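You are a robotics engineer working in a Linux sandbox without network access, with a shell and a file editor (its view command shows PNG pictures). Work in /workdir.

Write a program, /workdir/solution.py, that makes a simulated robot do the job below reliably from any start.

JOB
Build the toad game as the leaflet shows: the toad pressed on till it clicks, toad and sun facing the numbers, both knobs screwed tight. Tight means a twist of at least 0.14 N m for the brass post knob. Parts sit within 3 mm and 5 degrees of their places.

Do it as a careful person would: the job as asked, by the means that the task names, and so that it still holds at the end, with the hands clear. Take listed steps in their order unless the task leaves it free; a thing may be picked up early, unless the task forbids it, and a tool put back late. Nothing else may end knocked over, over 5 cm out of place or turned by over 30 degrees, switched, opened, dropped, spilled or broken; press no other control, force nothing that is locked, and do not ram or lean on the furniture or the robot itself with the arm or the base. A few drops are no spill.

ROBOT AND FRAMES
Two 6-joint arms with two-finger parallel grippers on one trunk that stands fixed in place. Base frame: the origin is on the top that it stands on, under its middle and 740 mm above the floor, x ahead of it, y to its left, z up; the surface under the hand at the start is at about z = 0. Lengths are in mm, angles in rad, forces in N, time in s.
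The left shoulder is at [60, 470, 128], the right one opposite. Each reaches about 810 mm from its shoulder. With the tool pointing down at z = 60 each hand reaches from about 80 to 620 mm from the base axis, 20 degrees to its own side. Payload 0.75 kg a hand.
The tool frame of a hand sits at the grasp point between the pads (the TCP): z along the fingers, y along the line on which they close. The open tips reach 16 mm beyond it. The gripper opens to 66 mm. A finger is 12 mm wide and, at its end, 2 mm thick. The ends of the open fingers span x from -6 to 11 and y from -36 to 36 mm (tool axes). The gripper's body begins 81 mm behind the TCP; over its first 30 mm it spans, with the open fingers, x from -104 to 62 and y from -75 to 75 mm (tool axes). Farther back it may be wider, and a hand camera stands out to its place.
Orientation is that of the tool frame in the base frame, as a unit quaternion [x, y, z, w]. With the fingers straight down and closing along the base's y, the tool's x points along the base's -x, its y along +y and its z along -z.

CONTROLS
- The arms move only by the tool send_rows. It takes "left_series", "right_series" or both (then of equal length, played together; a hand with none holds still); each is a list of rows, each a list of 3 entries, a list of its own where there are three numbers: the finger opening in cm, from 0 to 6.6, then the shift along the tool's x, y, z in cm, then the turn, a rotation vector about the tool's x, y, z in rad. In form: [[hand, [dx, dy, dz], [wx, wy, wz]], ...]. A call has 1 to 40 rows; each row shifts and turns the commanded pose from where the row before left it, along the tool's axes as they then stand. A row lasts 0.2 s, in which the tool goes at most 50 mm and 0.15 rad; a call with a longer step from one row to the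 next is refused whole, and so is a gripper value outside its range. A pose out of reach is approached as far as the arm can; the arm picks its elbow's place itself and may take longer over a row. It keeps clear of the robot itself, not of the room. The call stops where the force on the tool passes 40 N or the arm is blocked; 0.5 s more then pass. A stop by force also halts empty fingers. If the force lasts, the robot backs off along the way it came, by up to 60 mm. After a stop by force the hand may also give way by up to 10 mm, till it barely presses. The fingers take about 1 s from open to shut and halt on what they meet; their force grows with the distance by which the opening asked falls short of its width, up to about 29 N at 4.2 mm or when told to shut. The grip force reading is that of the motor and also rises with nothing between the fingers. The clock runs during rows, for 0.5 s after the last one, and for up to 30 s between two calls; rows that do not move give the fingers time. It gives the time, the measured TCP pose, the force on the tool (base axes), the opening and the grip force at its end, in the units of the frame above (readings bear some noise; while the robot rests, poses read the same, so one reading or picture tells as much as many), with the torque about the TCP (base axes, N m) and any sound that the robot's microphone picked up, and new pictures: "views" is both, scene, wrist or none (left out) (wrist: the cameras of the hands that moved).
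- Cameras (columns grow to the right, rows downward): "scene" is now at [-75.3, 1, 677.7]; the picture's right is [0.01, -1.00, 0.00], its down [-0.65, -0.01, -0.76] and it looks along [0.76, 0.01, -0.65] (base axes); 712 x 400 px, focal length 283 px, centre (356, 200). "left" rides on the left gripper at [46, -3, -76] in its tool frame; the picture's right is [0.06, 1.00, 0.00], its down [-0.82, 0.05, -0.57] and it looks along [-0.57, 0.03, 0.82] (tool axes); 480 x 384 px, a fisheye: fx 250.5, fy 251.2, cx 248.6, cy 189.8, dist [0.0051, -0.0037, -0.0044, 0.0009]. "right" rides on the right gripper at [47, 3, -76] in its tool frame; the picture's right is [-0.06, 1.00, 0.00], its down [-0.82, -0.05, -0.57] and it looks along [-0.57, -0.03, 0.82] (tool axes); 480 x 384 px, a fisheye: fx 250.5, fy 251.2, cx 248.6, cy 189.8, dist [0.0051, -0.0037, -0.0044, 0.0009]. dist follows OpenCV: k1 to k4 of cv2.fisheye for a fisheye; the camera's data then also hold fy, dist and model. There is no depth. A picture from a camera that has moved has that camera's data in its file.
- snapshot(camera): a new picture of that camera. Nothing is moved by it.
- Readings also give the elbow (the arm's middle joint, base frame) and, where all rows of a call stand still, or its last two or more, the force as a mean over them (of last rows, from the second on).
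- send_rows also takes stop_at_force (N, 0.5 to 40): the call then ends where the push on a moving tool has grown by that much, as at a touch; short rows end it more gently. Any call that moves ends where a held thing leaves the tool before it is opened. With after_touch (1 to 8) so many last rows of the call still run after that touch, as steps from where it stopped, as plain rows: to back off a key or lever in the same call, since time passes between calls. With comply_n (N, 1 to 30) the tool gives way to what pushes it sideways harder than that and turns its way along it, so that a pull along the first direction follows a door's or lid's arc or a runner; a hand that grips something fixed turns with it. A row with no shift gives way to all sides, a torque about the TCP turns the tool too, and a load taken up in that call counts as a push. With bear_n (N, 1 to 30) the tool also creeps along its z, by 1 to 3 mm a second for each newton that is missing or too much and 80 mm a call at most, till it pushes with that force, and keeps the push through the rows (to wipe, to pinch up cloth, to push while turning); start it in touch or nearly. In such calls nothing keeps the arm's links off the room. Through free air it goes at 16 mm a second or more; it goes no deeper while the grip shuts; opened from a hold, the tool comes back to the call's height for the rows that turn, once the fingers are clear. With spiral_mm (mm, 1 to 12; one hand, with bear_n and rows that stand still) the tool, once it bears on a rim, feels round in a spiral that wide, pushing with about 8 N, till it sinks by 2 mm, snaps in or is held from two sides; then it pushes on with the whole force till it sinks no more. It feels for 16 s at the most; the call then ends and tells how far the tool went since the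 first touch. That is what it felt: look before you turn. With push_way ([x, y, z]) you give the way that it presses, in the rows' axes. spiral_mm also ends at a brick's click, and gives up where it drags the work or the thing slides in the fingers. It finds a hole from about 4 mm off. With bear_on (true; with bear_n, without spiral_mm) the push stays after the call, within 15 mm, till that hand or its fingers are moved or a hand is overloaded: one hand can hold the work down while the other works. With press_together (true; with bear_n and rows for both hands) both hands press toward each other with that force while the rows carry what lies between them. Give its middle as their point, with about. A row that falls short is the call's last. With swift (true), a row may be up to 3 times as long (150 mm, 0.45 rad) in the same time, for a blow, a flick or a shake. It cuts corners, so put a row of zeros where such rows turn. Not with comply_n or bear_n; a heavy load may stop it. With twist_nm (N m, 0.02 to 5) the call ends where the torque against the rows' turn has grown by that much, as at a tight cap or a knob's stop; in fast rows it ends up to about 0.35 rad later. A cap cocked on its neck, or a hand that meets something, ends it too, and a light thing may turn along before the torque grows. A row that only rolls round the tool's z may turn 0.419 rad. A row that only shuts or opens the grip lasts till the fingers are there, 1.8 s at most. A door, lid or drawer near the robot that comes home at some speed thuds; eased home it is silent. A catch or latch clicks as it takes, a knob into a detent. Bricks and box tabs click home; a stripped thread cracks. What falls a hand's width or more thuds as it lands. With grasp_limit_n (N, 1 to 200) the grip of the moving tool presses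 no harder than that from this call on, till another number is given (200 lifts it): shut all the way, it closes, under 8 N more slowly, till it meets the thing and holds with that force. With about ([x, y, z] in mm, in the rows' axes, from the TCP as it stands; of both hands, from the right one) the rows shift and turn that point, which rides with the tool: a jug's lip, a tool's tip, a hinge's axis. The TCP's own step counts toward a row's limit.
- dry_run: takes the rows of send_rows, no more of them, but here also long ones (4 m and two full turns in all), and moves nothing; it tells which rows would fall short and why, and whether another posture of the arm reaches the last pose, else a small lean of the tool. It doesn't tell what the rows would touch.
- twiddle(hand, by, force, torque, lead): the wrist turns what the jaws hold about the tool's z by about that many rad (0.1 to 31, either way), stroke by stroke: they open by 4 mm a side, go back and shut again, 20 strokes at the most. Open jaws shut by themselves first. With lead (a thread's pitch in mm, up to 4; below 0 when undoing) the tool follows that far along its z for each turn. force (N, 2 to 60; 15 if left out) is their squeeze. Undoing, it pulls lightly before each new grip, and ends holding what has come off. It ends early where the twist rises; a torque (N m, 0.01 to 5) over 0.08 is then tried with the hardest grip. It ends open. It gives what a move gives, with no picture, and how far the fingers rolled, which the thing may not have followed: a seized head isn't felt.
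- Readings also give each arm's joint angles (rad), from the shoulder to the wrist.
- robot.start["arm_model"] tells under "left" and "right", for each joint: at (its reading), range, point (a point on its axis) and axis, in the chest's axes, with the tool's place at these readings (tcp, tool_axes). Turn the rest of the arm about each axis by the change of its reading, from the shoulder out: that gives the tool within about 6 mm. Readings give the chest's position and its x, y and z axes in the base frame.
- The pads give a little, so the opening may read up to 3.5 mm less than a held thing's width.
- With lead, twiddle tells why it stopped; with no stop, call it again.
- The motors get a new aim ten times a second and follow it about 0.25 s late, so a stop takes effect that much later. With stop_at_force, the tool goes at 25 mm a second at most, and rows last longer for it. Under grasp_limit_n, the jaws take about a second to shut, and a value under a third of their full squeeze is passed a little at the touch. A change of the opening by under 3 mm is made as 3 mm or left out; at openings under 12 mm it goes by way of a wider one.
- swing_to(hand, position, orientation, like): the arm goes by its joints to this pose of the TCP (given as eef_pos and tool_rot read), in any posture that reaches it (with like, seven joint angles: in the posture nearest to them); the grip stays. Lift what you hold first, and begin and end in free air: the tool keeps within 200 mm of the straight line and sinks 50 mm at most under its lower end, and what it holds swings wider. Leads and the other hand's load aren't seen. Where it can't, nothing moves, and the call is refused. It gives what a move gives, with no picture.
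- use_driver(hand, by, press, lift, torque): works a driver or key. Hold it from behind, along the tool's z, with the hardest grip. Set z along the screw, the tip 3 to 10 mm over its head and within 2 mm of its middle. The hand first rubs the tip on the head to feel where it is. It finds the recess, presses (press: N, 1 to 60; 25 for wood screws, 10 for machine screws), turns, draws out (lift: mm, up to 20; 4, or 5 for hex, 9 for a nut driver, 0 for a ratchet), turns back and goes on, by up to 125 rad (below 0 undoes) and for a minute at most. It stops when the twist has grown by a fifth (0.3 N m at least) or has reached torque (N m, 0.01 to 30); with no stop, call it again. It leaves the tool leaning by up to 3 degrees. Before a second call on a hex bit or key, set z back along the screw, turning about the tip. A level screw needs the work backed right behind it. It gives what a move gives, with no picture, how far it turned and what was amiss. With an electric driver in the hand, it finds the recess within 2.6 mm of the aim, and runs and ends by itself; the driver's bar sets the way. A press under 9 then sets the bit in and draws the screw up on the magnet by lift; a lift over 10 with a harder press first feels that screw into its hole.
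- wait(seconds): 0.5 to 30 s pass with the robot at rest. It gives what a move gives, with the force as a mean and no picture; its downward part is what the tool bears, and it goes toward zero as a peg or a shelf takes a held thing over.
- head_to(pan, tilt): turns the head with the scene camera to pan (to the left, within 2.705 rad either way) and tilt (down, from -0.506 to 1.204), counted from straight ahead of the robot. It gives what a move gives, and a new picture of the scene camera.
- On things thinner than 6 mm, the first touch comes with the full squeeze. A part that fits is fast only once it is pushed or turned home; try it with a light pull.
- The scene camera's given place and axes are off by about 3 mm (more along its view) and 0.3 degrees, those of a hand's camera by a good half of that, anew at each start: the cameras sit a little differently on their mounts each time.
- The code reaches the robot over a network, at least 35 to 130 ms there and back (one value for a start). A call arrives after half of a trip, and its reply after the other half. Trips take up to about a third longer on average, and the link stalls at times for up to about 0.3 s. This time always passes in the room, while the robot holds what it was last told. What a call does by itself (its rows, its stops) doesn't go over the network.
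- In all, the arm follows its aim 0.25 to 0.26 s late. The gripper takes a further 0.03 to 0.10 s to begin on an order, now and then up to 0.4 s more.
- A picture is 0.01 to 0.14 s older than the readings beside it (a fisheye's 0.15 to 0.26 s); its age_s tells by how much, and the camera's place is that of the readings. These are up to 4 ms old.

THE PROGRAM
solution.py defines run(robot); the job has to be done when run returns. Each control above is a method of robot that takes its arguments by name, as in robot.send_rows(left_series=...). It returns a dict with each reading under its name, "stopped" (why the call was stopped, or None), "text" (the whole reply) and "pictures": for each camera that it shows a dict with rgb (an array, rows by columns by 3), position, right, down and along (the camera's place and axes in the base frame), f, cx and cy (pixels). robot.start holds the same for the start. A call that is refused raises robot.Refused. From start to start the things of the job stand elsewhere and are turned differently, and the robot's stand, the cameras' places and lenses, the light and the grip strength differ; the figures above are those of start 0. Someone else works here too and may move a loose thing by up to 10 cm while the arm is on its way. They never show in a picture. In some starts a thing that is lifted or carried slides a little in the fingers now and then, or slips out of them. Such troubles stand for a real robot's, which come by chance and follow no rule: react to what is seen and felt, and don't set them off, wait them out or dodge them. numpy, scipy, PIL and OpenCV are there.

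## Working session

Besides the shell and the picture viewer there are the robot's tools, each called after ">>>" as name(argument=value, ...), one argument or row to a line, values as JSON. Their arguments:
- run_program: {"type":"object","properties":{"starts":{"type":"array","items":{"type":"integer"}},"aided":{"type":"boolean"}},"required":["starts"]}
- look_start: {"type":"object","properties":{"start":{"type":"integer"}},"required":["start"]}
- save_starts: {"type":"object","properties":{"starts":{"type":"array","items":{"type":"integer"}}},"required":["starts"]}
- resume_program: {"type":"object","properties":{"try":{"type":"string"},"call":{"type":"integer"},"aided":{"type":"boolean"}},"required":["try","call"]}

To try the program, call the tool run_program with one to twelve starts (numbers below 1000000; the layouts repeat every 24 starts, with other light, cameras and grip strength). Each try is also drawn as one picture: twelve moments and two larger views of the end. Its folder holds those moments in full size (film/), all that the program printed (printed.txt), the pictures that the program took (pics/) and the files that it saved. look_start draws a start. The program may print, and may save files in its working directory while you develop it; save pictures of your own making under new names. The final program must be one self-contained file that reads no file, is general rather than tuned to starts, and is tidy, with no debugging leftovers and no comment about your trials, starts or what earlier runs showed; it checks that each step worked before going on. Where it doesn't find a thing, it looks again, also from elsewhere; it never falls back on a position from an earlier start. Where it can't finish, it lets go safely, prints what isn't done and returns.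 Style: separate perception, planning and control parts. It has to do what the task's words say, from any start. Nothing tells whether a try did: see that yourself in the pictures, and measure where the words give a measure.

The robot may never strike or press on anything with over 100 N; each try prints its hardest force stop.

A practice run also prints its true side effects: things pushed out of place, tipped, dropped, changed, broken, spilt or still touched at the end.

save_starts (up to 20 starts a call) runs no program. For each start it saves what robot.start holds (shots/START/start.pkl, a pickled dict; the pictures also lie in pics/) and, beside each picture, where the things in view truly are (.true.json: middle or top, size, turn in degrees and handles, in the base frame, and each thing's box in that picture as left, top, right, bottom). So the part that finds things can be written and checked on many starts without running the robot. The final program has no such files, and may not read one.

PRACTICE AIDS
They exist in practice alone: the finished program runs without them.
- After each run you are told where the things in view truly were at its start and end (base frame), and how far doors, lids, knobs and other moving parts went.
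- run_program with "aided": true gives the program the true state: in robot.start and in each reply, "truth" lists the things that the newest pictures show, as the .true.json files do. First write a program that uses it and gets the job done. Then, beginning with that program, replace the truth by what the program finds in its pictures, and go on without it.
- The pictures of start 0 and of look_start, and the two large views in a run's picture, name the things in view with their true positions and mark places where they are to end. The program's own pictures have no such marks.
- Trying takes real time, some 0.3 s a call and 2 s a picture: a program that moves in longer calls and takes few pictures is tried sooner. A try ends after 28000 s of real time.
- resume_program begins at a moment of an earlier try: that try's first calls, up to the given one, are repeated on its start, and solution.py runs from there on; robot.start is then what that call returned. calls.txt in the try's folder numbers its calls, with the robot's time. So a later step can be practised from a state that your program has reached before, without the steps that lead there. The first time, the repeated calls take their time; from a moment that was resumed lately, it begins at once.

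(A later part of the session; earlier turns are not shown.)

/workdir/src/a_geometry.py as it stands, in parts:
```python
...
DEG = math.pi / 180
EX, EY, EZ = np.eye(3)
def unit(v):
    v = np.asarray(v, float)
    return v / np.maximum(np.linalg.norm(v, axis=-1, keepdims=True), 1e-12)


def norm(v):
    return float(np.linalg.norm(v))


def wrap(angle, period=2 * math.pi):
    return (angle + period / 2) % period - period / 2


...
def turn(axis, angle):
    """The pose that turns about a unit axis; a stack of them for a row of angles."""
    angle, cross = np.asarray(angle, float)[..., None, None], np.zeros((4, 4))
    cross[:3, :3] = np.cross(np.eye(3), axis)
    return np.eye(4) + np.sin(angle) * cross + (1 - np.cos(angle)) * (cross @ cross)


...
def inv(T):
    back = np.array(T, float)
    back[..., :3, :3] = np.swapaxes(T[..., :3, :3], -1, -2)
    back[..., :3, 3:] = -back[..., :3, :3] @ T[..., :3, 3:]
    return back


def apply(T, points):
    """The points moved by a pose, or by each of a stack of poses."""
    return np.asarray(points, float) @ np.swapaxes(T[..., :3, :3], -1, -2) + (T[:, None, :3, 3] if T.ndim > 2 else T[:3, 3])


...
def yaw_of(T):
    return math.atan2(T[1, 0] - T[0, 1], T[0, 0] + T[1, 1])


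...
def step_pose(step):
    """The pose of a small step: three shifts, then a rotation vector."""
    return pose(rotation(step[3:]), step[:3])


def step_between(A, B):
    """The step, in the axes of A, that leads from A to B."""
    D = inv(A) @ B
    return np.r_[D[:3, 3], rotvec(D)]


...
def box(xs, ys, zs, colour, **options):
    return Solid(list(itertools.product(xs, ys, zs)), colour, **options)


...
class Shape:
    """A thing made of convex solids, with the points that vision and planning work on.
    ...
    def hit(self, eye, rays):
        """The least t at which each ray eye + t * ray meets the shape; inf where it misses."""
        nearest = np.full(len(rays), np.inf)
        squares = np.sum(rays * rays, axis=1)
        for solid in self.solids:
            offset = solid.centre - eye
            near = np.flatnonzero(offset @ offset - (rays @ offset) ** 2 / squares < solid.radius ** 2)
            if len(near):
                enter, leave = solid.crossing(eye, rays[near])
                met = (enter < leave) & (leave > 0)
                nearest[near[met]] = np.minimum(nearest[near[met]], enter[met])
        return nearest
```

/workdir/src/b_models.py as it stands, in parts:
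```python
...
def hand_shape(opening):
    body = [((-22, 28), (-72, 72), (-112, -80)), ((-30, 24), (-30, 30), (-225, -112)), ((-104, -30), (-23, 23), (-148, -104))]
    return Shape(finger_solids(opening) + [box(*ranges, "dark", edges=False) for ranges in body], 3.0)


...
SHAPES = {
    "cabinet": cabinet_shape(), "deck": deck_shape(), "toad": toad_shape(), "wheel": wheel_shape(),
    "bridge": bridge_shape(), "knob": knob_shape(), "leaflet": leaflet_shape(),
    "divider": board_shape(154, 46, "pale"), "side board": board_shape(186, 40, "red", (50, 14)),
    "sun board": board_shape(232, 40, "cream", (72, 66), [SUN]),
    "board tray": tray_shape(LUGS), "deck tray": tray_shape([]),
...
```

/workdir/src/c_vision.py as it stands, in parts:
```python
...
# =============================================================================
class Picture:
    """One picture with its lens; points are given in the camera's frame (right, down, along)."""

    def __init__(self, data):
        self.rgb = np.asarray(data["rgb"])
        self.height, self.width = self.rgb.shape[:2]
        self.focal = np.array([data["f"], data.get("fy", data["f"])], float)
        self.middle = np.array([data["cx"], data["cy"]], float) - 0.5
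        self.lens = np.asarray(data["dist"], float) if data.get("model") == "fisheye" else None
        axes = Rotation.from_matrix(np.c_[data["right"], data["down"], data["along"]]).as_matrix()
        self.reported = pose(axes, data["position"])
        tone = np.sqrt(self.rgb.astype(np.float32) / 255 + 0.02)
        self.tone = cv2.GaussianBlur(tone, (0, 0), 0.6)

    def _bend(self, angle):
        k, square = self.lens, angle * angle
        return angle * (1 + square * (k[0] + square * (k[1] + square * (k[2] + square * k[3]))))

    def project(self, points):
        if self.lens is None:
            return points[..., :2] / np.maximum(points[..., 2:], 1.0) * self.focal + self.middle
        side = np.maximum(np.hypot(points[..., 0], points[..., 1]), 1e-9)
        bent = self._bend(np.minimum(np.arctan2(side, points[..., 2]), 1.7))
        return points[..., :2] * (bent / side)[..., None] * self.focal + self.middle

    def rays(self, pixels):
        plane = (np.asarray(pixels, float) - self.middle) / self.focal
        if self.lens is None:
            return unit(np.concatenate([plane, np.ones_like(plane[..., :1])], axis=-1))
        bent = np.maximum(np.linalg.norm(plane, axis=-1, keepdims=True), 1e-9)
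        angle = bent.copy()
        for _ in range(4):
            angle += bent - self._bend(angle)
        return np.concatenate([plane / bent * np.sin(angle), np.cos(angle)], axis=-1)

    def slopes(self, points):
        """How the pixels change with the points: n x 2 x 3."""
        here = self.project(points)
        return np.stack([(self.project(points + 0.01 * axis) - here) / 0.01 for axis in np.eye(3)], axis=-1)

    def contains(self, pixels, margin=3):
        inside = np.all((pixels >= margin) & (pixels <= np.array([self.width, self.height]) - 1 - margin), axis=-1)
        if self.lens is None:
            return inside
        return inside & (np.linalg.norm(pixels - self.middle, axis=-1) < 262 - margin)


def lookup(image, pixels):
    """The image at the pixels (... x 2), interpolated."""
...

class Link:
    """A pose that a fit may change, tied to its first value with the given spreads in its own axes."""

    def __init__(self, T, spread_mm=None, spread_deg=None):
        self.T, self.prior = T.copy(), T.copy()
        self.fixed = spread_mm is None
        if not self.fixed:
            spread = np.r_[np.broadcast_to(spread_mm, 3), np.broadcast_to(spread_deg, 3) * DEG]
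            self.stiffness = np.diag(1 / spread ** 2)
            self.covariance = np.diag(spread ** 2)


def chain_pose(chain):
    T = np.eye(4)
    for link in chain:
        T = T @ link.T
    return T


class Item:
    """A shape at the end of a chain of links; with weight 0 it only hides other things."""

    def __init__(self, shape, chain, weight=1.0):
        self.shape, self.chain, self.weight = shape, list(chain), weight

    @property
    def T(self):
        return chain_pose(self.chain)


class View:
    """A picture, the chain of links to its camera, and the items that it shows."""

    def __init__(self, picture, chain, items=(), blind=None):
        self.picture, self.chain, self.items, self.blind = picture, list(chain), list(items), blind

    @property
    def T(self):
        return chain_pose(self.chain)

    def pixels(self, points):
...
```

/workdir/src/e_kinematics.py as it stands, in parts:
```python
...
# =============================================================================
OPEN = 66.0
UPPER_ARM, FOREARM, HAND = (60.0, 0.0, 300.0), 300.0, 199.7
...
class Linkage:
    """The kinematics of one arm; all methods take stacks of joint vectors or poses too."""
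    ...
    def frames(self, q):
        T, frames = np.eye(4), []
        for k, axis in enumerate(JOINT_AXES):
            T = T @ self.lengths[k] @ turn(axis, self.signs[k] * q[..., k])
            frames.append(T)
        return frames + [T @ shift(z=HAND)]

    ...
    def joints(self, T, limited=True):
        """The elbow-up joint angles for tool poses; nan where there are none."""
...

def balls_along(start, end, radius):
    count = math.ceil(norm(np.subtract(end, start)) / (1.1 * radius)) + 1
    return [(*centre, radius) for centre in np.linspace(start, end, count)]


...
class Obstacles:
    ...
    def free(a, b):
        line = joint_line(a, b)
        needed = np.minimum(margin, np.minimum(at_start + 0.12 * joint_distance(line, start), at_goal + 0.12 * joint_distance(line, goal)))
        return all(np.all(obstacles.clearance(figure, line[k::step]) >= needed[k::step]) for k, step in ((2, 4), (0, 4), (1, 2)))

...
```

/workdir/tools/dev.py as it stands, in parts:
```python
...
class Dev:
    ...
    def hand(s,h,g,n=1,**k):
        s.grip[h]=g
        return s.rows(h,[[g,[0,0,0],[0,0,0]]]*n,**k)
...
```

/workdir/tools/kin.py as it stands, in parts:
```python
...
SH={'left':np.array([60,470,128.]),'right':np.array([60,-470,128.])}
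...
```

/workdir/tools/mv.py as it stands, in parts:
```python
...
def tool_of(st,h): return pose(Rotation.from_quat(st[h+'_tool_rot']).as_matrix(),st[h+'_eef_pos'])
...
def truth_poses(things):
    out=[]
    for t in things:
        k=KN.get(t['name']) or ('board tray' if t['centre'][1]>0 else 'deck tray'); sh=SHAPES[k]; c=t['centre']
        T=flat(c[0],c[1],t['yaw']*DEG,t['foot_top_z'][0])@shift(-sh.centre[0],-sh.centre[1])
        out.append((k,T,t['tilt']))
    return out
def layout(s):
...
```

View /workdir/view/a.png

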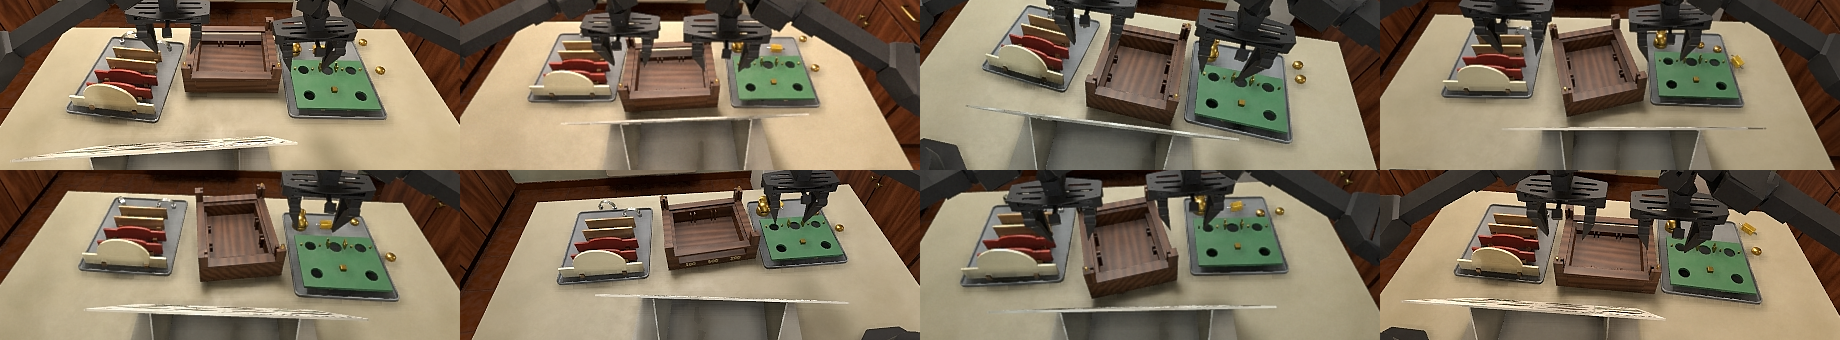

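```bash
cd /workdir; cp src/c_vision.py tools/old_vision.py; cp src/a_geometry.py tools/old_geometry.py; python - <<'E'
s=open('src/e_kinematics.py').read()
a=s.index('OPEN = 66.0'); b=s.index('def balls_along')
link=s[a:b]; s=s[:a]+s[b:]
open('src/e_kinematics.py','w').write(s)
m=open('src/b_models.py').read()
m+='''
UPPER_ARM_SHAPE = Shape([box((-24, 24), (-24, 24), (0, 300), "dark", edges=False), box((-30, 90), (-42, 42), (265, 335), "dark", edges=False)], 30)
FOREARM_SHAPE = Shape([box((-half, half), (-half, half), zs, "dark", edges=False) for half, zs in ((38, (0, 80)), (24, (80, 190)), (38, (190, 330)))], 30)
'''+link.rstrip()+'\n'
open('src/b_models.py','w').write(m)
v=open('src/c_vision.py').read()
head=v[:v.index('class Link:')]
head=head.replace('''class Picture:
    """One picture with its lens; points are given in the camera's frame (right, down, along)."""
''','''# Ranges of log(red / green), log(blue / green) and log(green), each taken relative to the table top.
COLOURS = {
    "wood": ((0.11, 0.62), (-0.6, 0.15), (-4.0, -0.25)), "pale": ((0.06, 0.5), (-0.6, -0.04), (-2.0, 0.4)),
    "red": ((0.5, 2.5), (-0.6, 0.35), (-4.0, 0.0)), "green": ((-1.2, -0.25), (-0.5, 0.15), (-3.0, 0.3)),
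    "brass": ((-0.1, 0.45), (-3.0, -0.33), (-2.5, 0.5)), "yellow": ((-0.1, 0.3), (-3.0, -0.38), (-1.6, 0.5)),
    "cream": ((-0.06, 0.12), (-0.25, 0.06), (-1.1, 0.5)), "grey": ((-0.2, 0.0), (0.07, 0.32), (-1.2, 0.2)),
}


class Picture:
    """One picture with its lens; points are given in the camera's frame (right, down, along)."""
''')
head=head.replace('''        self.tone = cv2.GaussianBlur(tone, (0, 0), 0.6)
''','''        self.tone = cv2.GaussianBlur(tone, (0, 0), 0.6)
        self.white = np.array([190.0, 172.0, 140.0])
        self._maps = {}

    def colour_map(self, colour):
        """How well each pixel fits a colour, from 0 to 1."""
        if colour not in self._maps:
            red, green, blue = np.log((cv2.GaussianBlur(self.rgb.astype(np.float32), (0, 0), 0.7) + 2) / self.white).T
            fits = [np.clip(0.5 + np.minimum(value - low, high - value) / fade, 0, 1)
                    for value, (low, high), fade in zip((red - green, blue - green, green), COLOURS[colour], (0.08, 0.1, 0.3))]
            self._maps[colour] = np.ascontiguousarray(np.prod(fits, axis=0).T, np.float32)
        return self._maps[colour]

    def edge_maps(self, blur):
        """For eight directions, by how much each pixel is more of an edge than its surroundings."""
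        if blur not in self._maps:
            smooth = cv2.GaussianBlur(self.tone, (0, 0), 0.6)
            gx, gy = (cv2.Sobel(smooth, cv2.CV_32F, dx, 1 - dx, scale=1 / 8) for dx in (1, 0))
            xx, xy, yy = (gx * gx).mean(2), (gx * gy).mean(2), (gy * gy).mean(2)
            angle, strength = 0.5 * np.arctan2(2 * xy, xx - yy), (xx + yy) / (xx + yy + 0.015 ** 2)
            layers = [(strength * np.cos(angle - k * math.pi / 8) ** 8).astype(np.float32) for k in range(8)]
            self._maps[blur] = np.array([cv2.GaussianBlur(a, (0, 0), blur) - cv2.GaussianBlur(a, (0, 0), 3 * blur + 2) for a in layers]) * blur
        return self._maps[blur]
''')
head=head.replace('''    def contains(self, pixels, margin=3):''','''    def grid(self, step):
        """Every so many pixels, as rows by columns by 2."""
        return np.stack(np.meshgrid(np.arange(0, self.width, step), np.arange(0, self.height, step)), axis=-1) + (step - 1) / 2

    def contains(self, pixels, margin=3):''')
open('src/c_vision.py','w').write(head+'''class Link:
    """A pose that a fit may change; it is drawn back to its home."""

    def __init__(self, T):
        self.T, self.home = T.copy(), T.copy()
        self.covariance = np.zeros((6, 6))

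    def set(self, T):
        self.T, self.home = T.copy(), T.copy()


def chain_pose(chain):
    return functools.reduce(np.matmul, [link.T for link in chain], np.eye(4))


class Item:
    """A shape at the end of a chain of links."""

    def __init__(self, shape, chain):
        self.shape, self.chain = shape, list(chain)

    @property
    def T(self):
        return chain_pose(self.chain)


class View:
    """A picture, the chain of links to its camera, the items that may show in it, and where it is blind."""

    def __init__(self, picture, chain, items=(), blind=None):
        self.picture, self.chain, self.items = picture, list(chain), list(items)
        self.blind = np.zeros((picture.height, picture.width), np.uint8) if blind is None else blind

    @property
    def T(self):
        return chain_pose(self.chain)

    def pixels(self, points):
        return self.picture.project(apply(inv(self.T), points))

    def first_hits(self, rays, without=()):
        """For rays from the camera (base axes), how many of their lengths away the nearest item lies."""
        eye, nearest = self.T[:3, 3], np.full(len(rays), np.inf)
        for item in self.items:
            if item not in without:
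                back = inv(item.T)
                nearest = np.minimum(nearest, item.shape.hit(apply(back, eye), rays @ back[:3, :3].T))
        return nearest

    def in_sight(self, points):
        """Which points of the base frame the picture shows."""
        local = apply(inv(self.T), points)
        pixels = self.picture.project(local)
        shown = self.picture.contains(pixels) & (local[:, 2] > 5) & (lookup(self.blind, pixels) == 0)
        rays = points[shown] - self.T[:3, 3]
        shown[shown] = self.first_hits(rays) > 1 - 0.6 / np.linalg.norm(rays, axis=1)
        return shown

    def depth_map(self, without=(), step=3):
        """How far each pixel sees; 0 where the picture is blind."""
        grid = self.picture.grid(step)
        depth = self.first_hits(self.picture.rays(grid.reshape(-1, 2)) @ self.T[:3, :3].T, without).reshape(grid.shape[:2])
        depth = np.where(self.picture.contains(grid), depth, 0).repeat(step, 0).repeat(step, 1)
        return np.where(self.blind, 0, depth[:self.picture.height, :self.picture.width])

    def edges(self, item):
        """The item's visible edge points: their index and the number of pixels that each stands for."""
        shape = item.shape
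        to_camera = inv(self.T) @ item.T
        sight = unit(inv(to_camera)[:3, 3] - shape.point)
        a, b = np.sum(sight * shape.normal_a, axis=1), np.sum(sight * shape.normal_b, axis=1)
        index = np.flatnonzero(np.where(shape.soft, a * b < 0, (a > 0) | (b > 0)))
        index = index[self.in_sight(apply(item.T, shape.point[index] + 0.1 * (shape.normal_a[index] + shape.normal_b[index])))]
        ends = [self.picture.project(apply(to_camera, shape.point[index] + k * shape.direction[index])) for k in (0, 1)]
        return index, np.linalg.norm(ends[1] - ends[0], axis=1) * shape.length[index]

    def colour_share(self, item):
        """How well the item's visible skin has its colours, and how many pixels it covers."""
        shape, T = item.shape, item.T
        stride = len(shape.skin) // 600 + 1
        skin, normal, colours = shape.skin[::stride], shape.skin_normal[::stride], shape.skin_colour[::stride]
        sight = apply(inv(T), self.T[:3, 3]) - skin
        facing = np.sum(unit(sight) * normal, axis=1)
        shown = (facing > 0.15) & np.isin(colours, list(COLOURS))
        shown[shown] = self.in_sight(apply(T, skin[shown] + 0.3 * normal[shown]))
        area = stride * facing * (2 * shape.spacing * self.picture.focal[0]) ** 2 / np.sum(sight ** 2, axis=1)
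        pixels = self.pixels(apply(T, skin))
        good = sum(area[mine] @ lookup(self.picture.colour_map(colour), pixels[mine])
                   for colour in set(colours[shown]) for mine in [shown & (colours == colour)])
        return good / max(area[shown].sum(), 1e-9), area[shown].sum()


class EdgeMatch:
    """The edges of a picture that lie near the edge points of one item."""
    CANDIDATES = 4

    def __init__(self, view, item):
        self.view, self.item = view, item
        self.index, self.span = view.edges(item)
        self.points = item.shape.point[self.index]

    def seek(self, reach):
        view = self.view
        to_camera = inv(view.T) @ self.item.T
        self.origin = view.picture.project(apply(to_camera, self.points))
        tangent = unit(view.picture.project(apply(to_camera, self.points + self.item.shape.direction[self.index])) - self.origin)
        self.normal = np.c_[-tangent[:, 1], tangent[:, 0]]
        offsets = np.arange(-reach - 1.5, reach + 1.6, 0.5)
        line = self.origin[:, None] + offsets[:, None] * self.normal[:, None]
        profile = sum(lookup(view.picture.tone, line + k * tangent[:, None]) for k in (-1.5, 0, 1.5)) / 3
        slope = np.sqrt(np.mean((profile[:, 2:] - profile[:, :-2]) ** 2, axis=2))
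        before, here, after = slope[:, :-2], slope[:, 1:-1], slope[:, 2:]
        strength = np.where((here > before) & (here >= after), here, 0)
        place = offsets[2:-2] + 0.25 * (before - after) / np.minimum(before - 2 * here + after, -1e-9)
        best = np.argsort(-strength, axis=1)[:, :self.CANDIDATES]
        strength = np.take_along_axis(strength, best, 1)
        self.offset = np.where(strength > 0, np.take_along_axis(place, best, 1), 0)
        self.trust = strength ** 2 / (strength ** 2 + 0.012 ** 2) * np.sqrt(np.minimum(strength / 0.05, 1))

    def residuals(self, spread):
        """For each point: the way to the edge in pixels, how much it counts, and the point in the camera's frame."""
        local = apply(inv(self.view.T) @ self.item.T, self.points)
        misses = self.offset - np.sum((self.view.picture.project(local) - self.origin) * self.normal, axis=1)[:, None]
        shares = self.trust * np.exp(-0.5 * (misses / spread) ** 2)
        total = shares.sum(1)
        return (shares * misses).sum(1) / (total + 1e-9), total / (total + 0.15), local

    def borne_out(self):
        """The length in pixels of the item's edges that the picture bears out."""
        return float(self.residuals(0.7)[1] @ self.span) / 0.87


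def link_slopes(chain, sign, world, pull, columns, jacobian):
    """Adds how the residuals change with each free link of a chain."""
    T = np.eye(4)
    for link in chain:
        T = T @ link.T
        if link in columns:
            rows = np.c_[pull @ T[:3, :3], np.cross(world - T[:3, 3], pull) @ T[:3, :3]]
            jacobian[:, columns[link]:columns[link] + 6] += sign * rows


COARSE_FIT, FINE_FIT = (4.0, 2.8, 1.8, 1.1, 0.7), (2.0, 1.1, 0.7)


def fit(sightings, free, spreads=FINE_FIT):
    """Moves the free links so that the items' edges meet those in the pictures.

    Sightings pair a view with an item; `free` tells for each link how far it may stray from its home,
    in mm and in degrees about its own axes. The spreads are the pixel tolerances of the rounds.
    """
    columns = {link: 6 * k for k, link in enumerate(free)}
    stiffness = np.concatenate([np.r_[np.broadcast_to(mm, 3), np.broadcast_to(deg, 3) * DEG] for mm, deg in free.values()]) ** -2.0
    for k, spread in enumerate(spreads):
        if k == 0 or spread == 1.1:
            matches = [EdgeMatch(view, item) for view, item in sightings]
        for match in matches:
            match.seek(math.ceil(2.5 * spread))
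        for _ in range(3):
            hessian = np.diag(stiffness)
            push = stiffness * np.concatenate([step_between(link.T, link.home) for link in free])
            for match in matches:
                if not len(match.points):
                    continue
                miss, share, local = match.residuals(spread)
                camera = match.view.T
                pull = np.einsum("ni,nij->nj", match.normal, match.view.picture.slopes(local)) @ camera[:3, :3].T
                jacobian = np.zeros((len(miss), len(push)))
                link_slopes(match.item.chain, 1, apply(camera, local), pull, columns, jacobian)
                link_slopes(match.view.chain, -1, apply(camera, local), pull, columns, jacobian)
                weighted = jacobian.T * (share * match.span / (10 * spread ** 2))
                hessian += weighted @ jacobian
                push += weighted @ miss
            covariance = np.linalg.inv(hessian)
            step = covariance @ push
            for link, column in columns.items():
                link.T = link.T @ step_pose(step[column:column + 6])
                link.covariance = covariance[column:column + 6, column:column + 6]
    return matches


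def support(matches):
    """The share of the visible edges that the pictures bear out; little that is visible counts for little."""
    return sum(match.borne_out() for match in matches) / (sum(match.span.sum() for match in matches) + 12)


def pose_scores(picture, depth, shape, poses, count, blur):
    """For poses of a shape in the camera's frame: the sums of its edge and colour fits, and of their weights."""
    def seen(points):
        local = apply(poses, points).astype(np.float32)
        pixels = picture.project(local)
        column = np.clip(pixels[..., 0] + 0.5, 0, picture.width - 1).astype(int)
        row = np.clip(pixels[..., 1] + 0.5, 0, picture.height - 1).astype(int)
        return local, pixels, row, column, (local[..., 2] > 5) & (np.linalg.norm(local, axis=-1) < depth[row, column] + 5)

    def facing(points, normals):
        return eyes @ normals.T - np.sum(points * normals, axis=1)

    eyes, random, sums = inv(poses)[:, :3, 3], np.random.default_rng(0), np.zeros((4, len(poses)))
    odds = shape.length * np.where(shape.soft, 0.5, 1)
    k = random.choice(len(odds), count * (4 if shape.soft.mean() > 0.5 else 1), p=odds / odds.sum())
    local, pixels, row, column, shown = seen(shape.point[k])
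    a, b = facing(shape.point[k], shape.normal_a[k]), facing(shape.point[k], shape.normal_b[k])
    weight = shown * np.where(shape.soft[k], 2.0 * (a * b < 0), (a > 0) | (b > 0))
    along = picture.project(local + shape.direction[k] @ np.swapaxes(poses[:, :3, :3], 1, 2)) - pixels
    layer = np.round(np.arctan2(along[..., 1], along[..., 0]) * 8 / math.pi + 4).astype(int) % 8
    sums[0], sums[1] = np.sum(weight * picture.edge_maps(blur)[layer, row, column], axis=1), weight.sum(1)
    for colour in set(shape.skin_colour) & set(COLOURS):
        mine = np.flatnonzero((shape.skin_colour == colour) & (shape.skin_normal[:, 2] > shape.lowest_facing))
        k = random.choice(mine, math.ceil(count * len(mine) / len(shape.skin)))
        _, _, row, column, shown = seen(shape.skin[k])
        weight = shown * np.maximum(facing(shape.skin[k], shape.skin_normal[k]), 0) / np.linalg.norm(eyes, axis=1)[:, None]
        sums[2] += np.sum(weight * picture.colour_map(colour)[row, column], axis=1)
        sums[3] += weight.sum(1)
    return sums


def best_poses(views, item, poses, keep, blur=1.6):
    """Those of many poses of an item that suit the views best, no two of them alike."""
    shape, depths = item.shape, [view.depth_map([item]) for view in views]
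    for count, survivors in ((24, len(poses) // 12 + 300), (90, 300), (400, 300)):
        sums = np.hstack([sum(pose_scores(view.picture, depth, shape, inv(view.T) @ poses[k:k + 1500], count, blur)
                              for view, depth in zip(views, depths)) for k in range(0, len(poses), 1500)])
        scores = sums[0] / (sums[1] + 0.08 * count) + 0.8 * sums[2] / (sums[3] + 0.02 * count)
        poses = poses[np.argsort(-scores)[:survivors]]
    chosen, corners = [], np.array(list(itertools.product(*zip(shape.low, shape.high))))
    while len(poses) and len(chosen) < keep:
        chosen.append(poses[0])
        apart = np.min([np.linalg.norm(apply(poses, corners) - apply(poses[0] @ S, corners), axis=-1).max(1) for S in shape.symmetries], axis=0)
        poses = poses[apart > 5 + 0.08 * shape.radius]
    return chosen
''')
g=open('src/a_geometry.py').read()
g=g.replace('''        squares = np.sum(rays * rays, axis=1)
        for solid in self.solids:
            offset = solid.centre - eye
            near = np.flatnonzero(offset @ offset - (rays @ offset) ** 2 / squares < solid.radius ** 2)
            if len(near):
''','''        ways = unit(rays)

        def passing(body, index):
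            offset = body.centre - eye
            return index[offset @ offset - np.maximum(ways[index] @ offset, 0) ** 2 < body.radius ** 2]

        close = passing(self, np.arange(len(rays)))
        for solid in self.solids if len(close) else ():
            near = passing(solid, close)
            if len(near):
''')
open('src/a_geometry.py','w').write(g)
v=open('src/c_vision.py').read().replace("(shape.skin_colour == colour) & (shape.skin_normal[:, 2] > shape.lowest_facing)","shape.skin_colour == colour")
open('src/c_vision.py','w').write(v)
E
cat > src/d_scene.py <<'E'
TABLE_X, TABLE_Y = (250.0, 760.0), (-620.0, 620.0)
FLAT = ((30, 30, 0.05), (0.02, 0.02, 15))
RESTING = ((8, 8, 1.0), (1.0, 1.0, 10))
TUMBLED = (8, 10)
DRIFT = (2.0, 0.5)


class Thing:
    """A thing of the job; its link leads from what carries it: the base, the cabinet or a hand."""

    def __init__(self, kind, T):
        self.kind, self.shape = kind, SHAPES[kind]
        self.link, self.carrier = Link(T), None

    @property
    def chain(self):
        return ([] if self.carrier is None else self.carrier.chain) + [self.link]

    @property
    def T(self):
        return chain_pose(self.chain)

    def pass_to(self, carrier):
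        self.link.set(self.T if carrier is None else inv(carrier.T) @ self.T)
        self.carrier = carrier


def flat_poses(xs, ys, step, yaws, z=0.0):
    """Upright poses on a grid."""
    places = np.array(list(itertools.product(np.arange(xs[0], xs[1] + 1e-6, step), np.arange(ys[0], ys[1] + 1e-6, step), [z])))
    poses = np.tile(turn(EZ, yaws), (len(places), 1, 1))
    poses[:, :3, 3] = np.repeat(places, len(yaws), axis=0)
    return poses


def angles(step_deg, low_deg=0, high_deg=359.9):
    return np.arange(low_deg, high_deg + 1e-6, step_deg) * DEG


class Scene:
    """What is known of the things on the table."""

    def __init__(self):
        self.things = []

    def all(self, *kinds):
        return [thing for thing in self.things if thing.kind in kinds]

    def one(self, kind):
        return self.all(kind)[0]

    def ground(self, points):
        """The height of the flat surface that lies on top at each point."""
        heights = np.zeros(len(points))
        for thing in self.all("board tray", "deck tray", "cabinet", "deck"):
            if not isinstance(thing.carrier, Arm):
                local, slab = apply(inv(thing.T), points), thing.shape.solids[0].corners
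                over = np.all(np.abs(local[:, :2]) < slab[:, :2].max(0), axis=1)
                heights[over] = np.maximum(heights[over], thing.T[2, 3] + slab[:, 2].max())
        return heights

    def balance(self, view):
        """Takes the colour of the bare table as the picture's white, if enough of it shows."""
        points = flat_poses((100, 690), (-560, 560), 16, [0.0], 0.5)[:, :3, 3]
        colours = lookup(view.picture.rgb, view.pixels(points[view.in_sight(points)])).astype(float) + 2
        red, blue = np.log(colours[:, 0] / colours[:, 1]), np.log(colours[:, 2] / colours[:, 1])
        colours = colours[(np.abs(red - 0.11) < 0.14) & (np.abs(blue + 0.22) < 0.14) & (colours[:, 1] > 80)]
        if len(colours) < 25:
            return False
        view.picture.white = np.median(colours / colours[:, 1:2], axis=0) * np.percentile(colours[:, 1], 60)
        return True

    @staticmethod
    def evidence(views, thing):
        """How well the views bear out a thing's pose: shares of its edges and of its colours."""
        matches = [EdgeMatch(view, thing) for view in views]
        for match in matches:
            match.seek(2)
        shares, areas = np.transpose([view.colour_share(thing) for view in views])
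        return support(matches), shares @ areas / (areas.sum() + 5) if thing.kind not in ("bridge", "leaflet") else 1.0

    def locate(self, thing, views, poses, looseness, keep=4):
        """Puts a thing at the best of many poses (base frame), fitted to the views; returns the evidence for it."""
        for view in views:
            view.items += [] if thing in view.items else [thing]
        back, trials = inv(chain_pose(thing.chain[:-1])), []
        for T in best_poses(views, thing, poses, keep):
            thing.link.set(back @ T)
            fit([(view, thing) for view in views], {thing.link: looseness}, COARSE_FIT[1:])
            trials.append((self.evidence(views, thing), thing.link.T))
        evidence, T = max(trials, key=lambda trial: trial[0][0] + 0.6 * trial[0][1])
        thing.link.set(T)
        return evidence
E
cat > tools/t8.py <<'E'
import time
exec(open('/workdir/tools/mv.py').read())
import kin
class Arm: pass
K={h:Linkage(kin.SH[h]) for h in kin.SH}
for s in range(int(sys.argv[1]),int(sys.argv[2])):
    t0=time.time()
    st=pickle.load(open(f'shots/{s}/start.pkl','rb')); p=Picture(st['pictures']['scene']); items=[]
    for h in K:
        f=K[h].frames(K[h].joints(tool_of(st,h),False)); items+=[Item(UPPER_ARM_SHAPE,[Link(f[1])]),Item(FOREARM_SHAPE,[Link(f[2])]),Item(hand_shape(66),[Link(f[6])])]
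    v=View(p,[Link(p.reported)],items); sc=Scene(); sc.balance(v); lay=layout(s); out=[]
    def find(k,poses,per=2*math.pi,keep=4):
        th=Thing(k,np.eye(4)); e=sc.locate(th,[v],poses,FLAT,keep); sc.things.append(th)
        T=min([o[1] for o in lay if o[0]==k],key=lambda T:norm(T[:3,3]-th.T[:3,3])); d=th.T[:3,3]-T[:3,3]
        out.append('%s %.0f,%.0f,%.0f (%.2f %.2f)'%(k[:7],d[0],d[1],wrap(yaw_of(th.T)-yaw_of(T),per)/DEG,*e))
    find('cabinet',flat_poses((380,640),(-160,160),9,angles(5)),keep=6)
    find('deck',flat_poses((360,600),(-450,-150),8,angles(5),23))
    find('deck tray',sc.one('deck').T@flat_poses((-40,40),(-80,80),6,angles(3,-12,12),-23),math.pi)
    find('board tray',flat_poses((420,600),(180,420),8,angles(4,40,140)),math.pi)
    find('leaflet',flat_poses((130,260),(-220,220),7,angles(3,60,120)))
    print(s,' | '.join(out),round(time.time()-t0,1),flush=True)
E
python tools/t8.py 0 12 & python tools/t8.py 12 24 > /tmp/o2; wait; cat /tmp/o2
```

```text
0 cabinet 4,-4,0 (0.93 0.83) | deck 3,-4,0 (0.91 0.95) | deck tr 4,-2,1 (0.95 0.56) | board t 1,-5,0 (0.84 0.37) | leaflet 4,-4,0 (0.89 1.00) 2.7
1 cabinet -3,2,-0 (0.92 0.88) | deck -5,2,-0 (0.91 0.96) | deck tr -5,4,0 (0.96 0.45) | board t -5,3,-0 (0.87 0.36) | leaflet -5,2,-0 (0.88 1.00) 2.5
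2 cabinet -4,-2,-0 (0.94 0.89) | deck -6,-2,-0 (0.92 0.96) | deck tr -5,-1,-0 (0.95 0.56) | board t -5,-2,-0 (0.84 0.36) | leaflet -4,-2,0 (0.91 1.00) 2.6
3 cabinet 1,-4,0 (0.93 0.82) | deck -0,-6,0 (0.92 0.93) | deck tr 0,-5,-0 (0.92 0.52) | board t -3,-4,-1 (0.84 0.34) | leaflet -3,-3,0 (0.88 1.00) 2.5
4 cabinet -2,4,-1 (0.89 0.87) | deck -7,5,-0 (0.86 0.90) | deck tr -6,6,-1 (0.92 0.64) | board t -1,6,-0 (0.81 0.27) | leaflet -3,6,-1 (0.87 1.00) 2.5
5 cabinet 7,-0,0 (0.89 0.75) | deck 6,-4,0 (0.88 0.94) | deck tr 7,-3,-0 (0.90 0.47) | board t 4,-1,-1 (0.81 0.26) | leaflet 3,-2,0 (0.80 1.00) 2.6
6 cabinet -2,-1,-0 (0.91 0.79) | deck -3,-1,0 (0.85 0.95) | deck tr -2,-1,0 (0.90 0.60) | board t -2,-3,-1 (0.79 0.36) | leaflet -1,-2,-0 (0.83 1.00) 2.6
7 cabinet 4,-2,0 (0.92 0.88) | deck 4,-4,0 (0.93 0.96) | deck tr 5,-2,0 (0.97 0.46) | board t 2,-3,-0 (0.86 0.34) | leaflet 3,-3,-0 (0.92 1.00) 2.4
8 cabinet 2,-3,1 (0.90 0.82) | deck 1,-3,0 (0.88 0.96) | deck tr 2,-2,0 (0.94 0.44) | board t -1,-4,0 (0.81 0.36) | leaflet -0,-4,-0 (0.90 1.00) 2.5
9 cabinet 4,6,0 (0.94 0.81) | deck 2,5,0 (0.91 0.96) | deck tr 3,6,0 (0.94 0.52) | board t 1,4,-0 (0.83 0.34) | leaflet 3,4,1 (0.87 1.00) 2.5
10 cabinet -3,-4,0 (0.91 0.78) | deck -4,-3,0 (0.87 0.94) | deck tr -3,-1,0 (0.91 0.64) | board t -3,-6,-1 (0.80 0.34) | leaflet -1,-5,1 (0.91 1.00) 2.6
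11 cabinet -1,5,-0 (0.94 0.75) | deck -3,5,-0 (0.92 0.95) | deck tr -2,6,-0 (0.96 0.60) | board t 96,5,0 (0.78 0.37) | leaflet -3,3,0 (0.91 1.00) 2.5
12 cabinet 6,-3,-1 (0.90 0.80) | deck 4,-2,-0 (0.88 0.96) | deck tr 6,-1,-0 (0.92 0.51) | board t 5,-3,0 (0.80 0.34) | leaflet 6,-3,-0 (0.85 1.00) 2.6
13 cabinet -3,-3,0 (0.96 0.84) | deck -2,-3,0 (0.89 0.93) | deck tr -1,-1,1 (0.95 0.60) | board t -8,-5,-0 (0.84 0.35) | leaflet -2,-4,0 (0.91 1.00) 2.5
14 cabinet 2,2,0 (0.92 0.90) | deck -1,2,-0 (0.89 0.96) | deck tr 1,4,0 (0.93 0.56) | board t 2,1,0 (0.81 0.34) | leaflet 2,3,-0 (0.91 1.00) 2.6
15 cabinet 5,4,0 (0.91 0.84) | deck 3,1,0 (0.89 0.97) | deck tr 3,1,-0 (0.94 0.51) | board t 36,6,1 (0.72 0.29) | leaflet 1,2,0 (0.86 1.00) 2.5
16 cabinet 7,2,-0 (0.91 0.88) | deck 6,1,0 (0.87 0.96) | deck tr 8,2,-0 (0.91 0.52) | board t 4,2,1 (0.83 0.37) | leaflet 5,0,-0 (0.83 1.00) 2.6
17 cabinet 7,4,-0 (0.90 0.89) | deck 4,4,0 (0.88 0.95) | deck tr 41,-1,1 (0.83 0.81) | board t 5,6,0 (0.78 0.31) | leaflet 3,4,0 (0.86 1.00) 2.5
18 cabinet 5,6,-0 (0.90 0.80) | deck 2,5,-0 (0.90 0.96) | deck tr 2,6,-0 (0.91 0.43) | board t 5,7,-1 (0.81 0.34) | leaflet 3,7,-1 (0.89 1.00) 2.6
19 cabinet 8,-3,-0 (0.92 0.91) | deck 4,-7,-0 (0.94 0.96) | deck tr 5,-5,-0 (0.91 0.49) | board t 4,-0,-0 (0.85 0.34) | leaflet -0,-5,0 (0.89 1.00) 2.5
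20 cabinet 5,-0,-1 (0.93 0.90) | deck 2,-1,-0 (0.92 0.96) | deck tr 3,-0,-0 (0.95 0.58) | board t 3,0,-0 (0.84 0.37) | leaflet 5,1,-0 (0.87 1.00) 2.5
21 cabinet -7,1,-0 (0.94 0.88) | deck -9,2,0 (0.93 0.95) | deck tr 22,2,0 (0.88 0.78) | board t -9,1,1 (0.83 0.40) | leaflet -7,0,0 (0.90 1.00) 2.6
22 cabinet -0,4,-0 (0.90 0.79) | deck -1,6,-0 (0.87 0.92) | deck tr 0,8,-0 (0.92 0.45) | board t -1,3,-1 (0.80 0.33) | leaflet 1,5,0 (0.83 1.00) 2.6
23 cabinet -2,2,1 (0.94 0.81) | deck -2,4,0 (0.94 0.96) | deck tr -1,5,0 (0.95 0.51) | board t -4,2,0 (0.85 0.33) | leaflet -1,1,0 (0.91 1.00) 2.6
```

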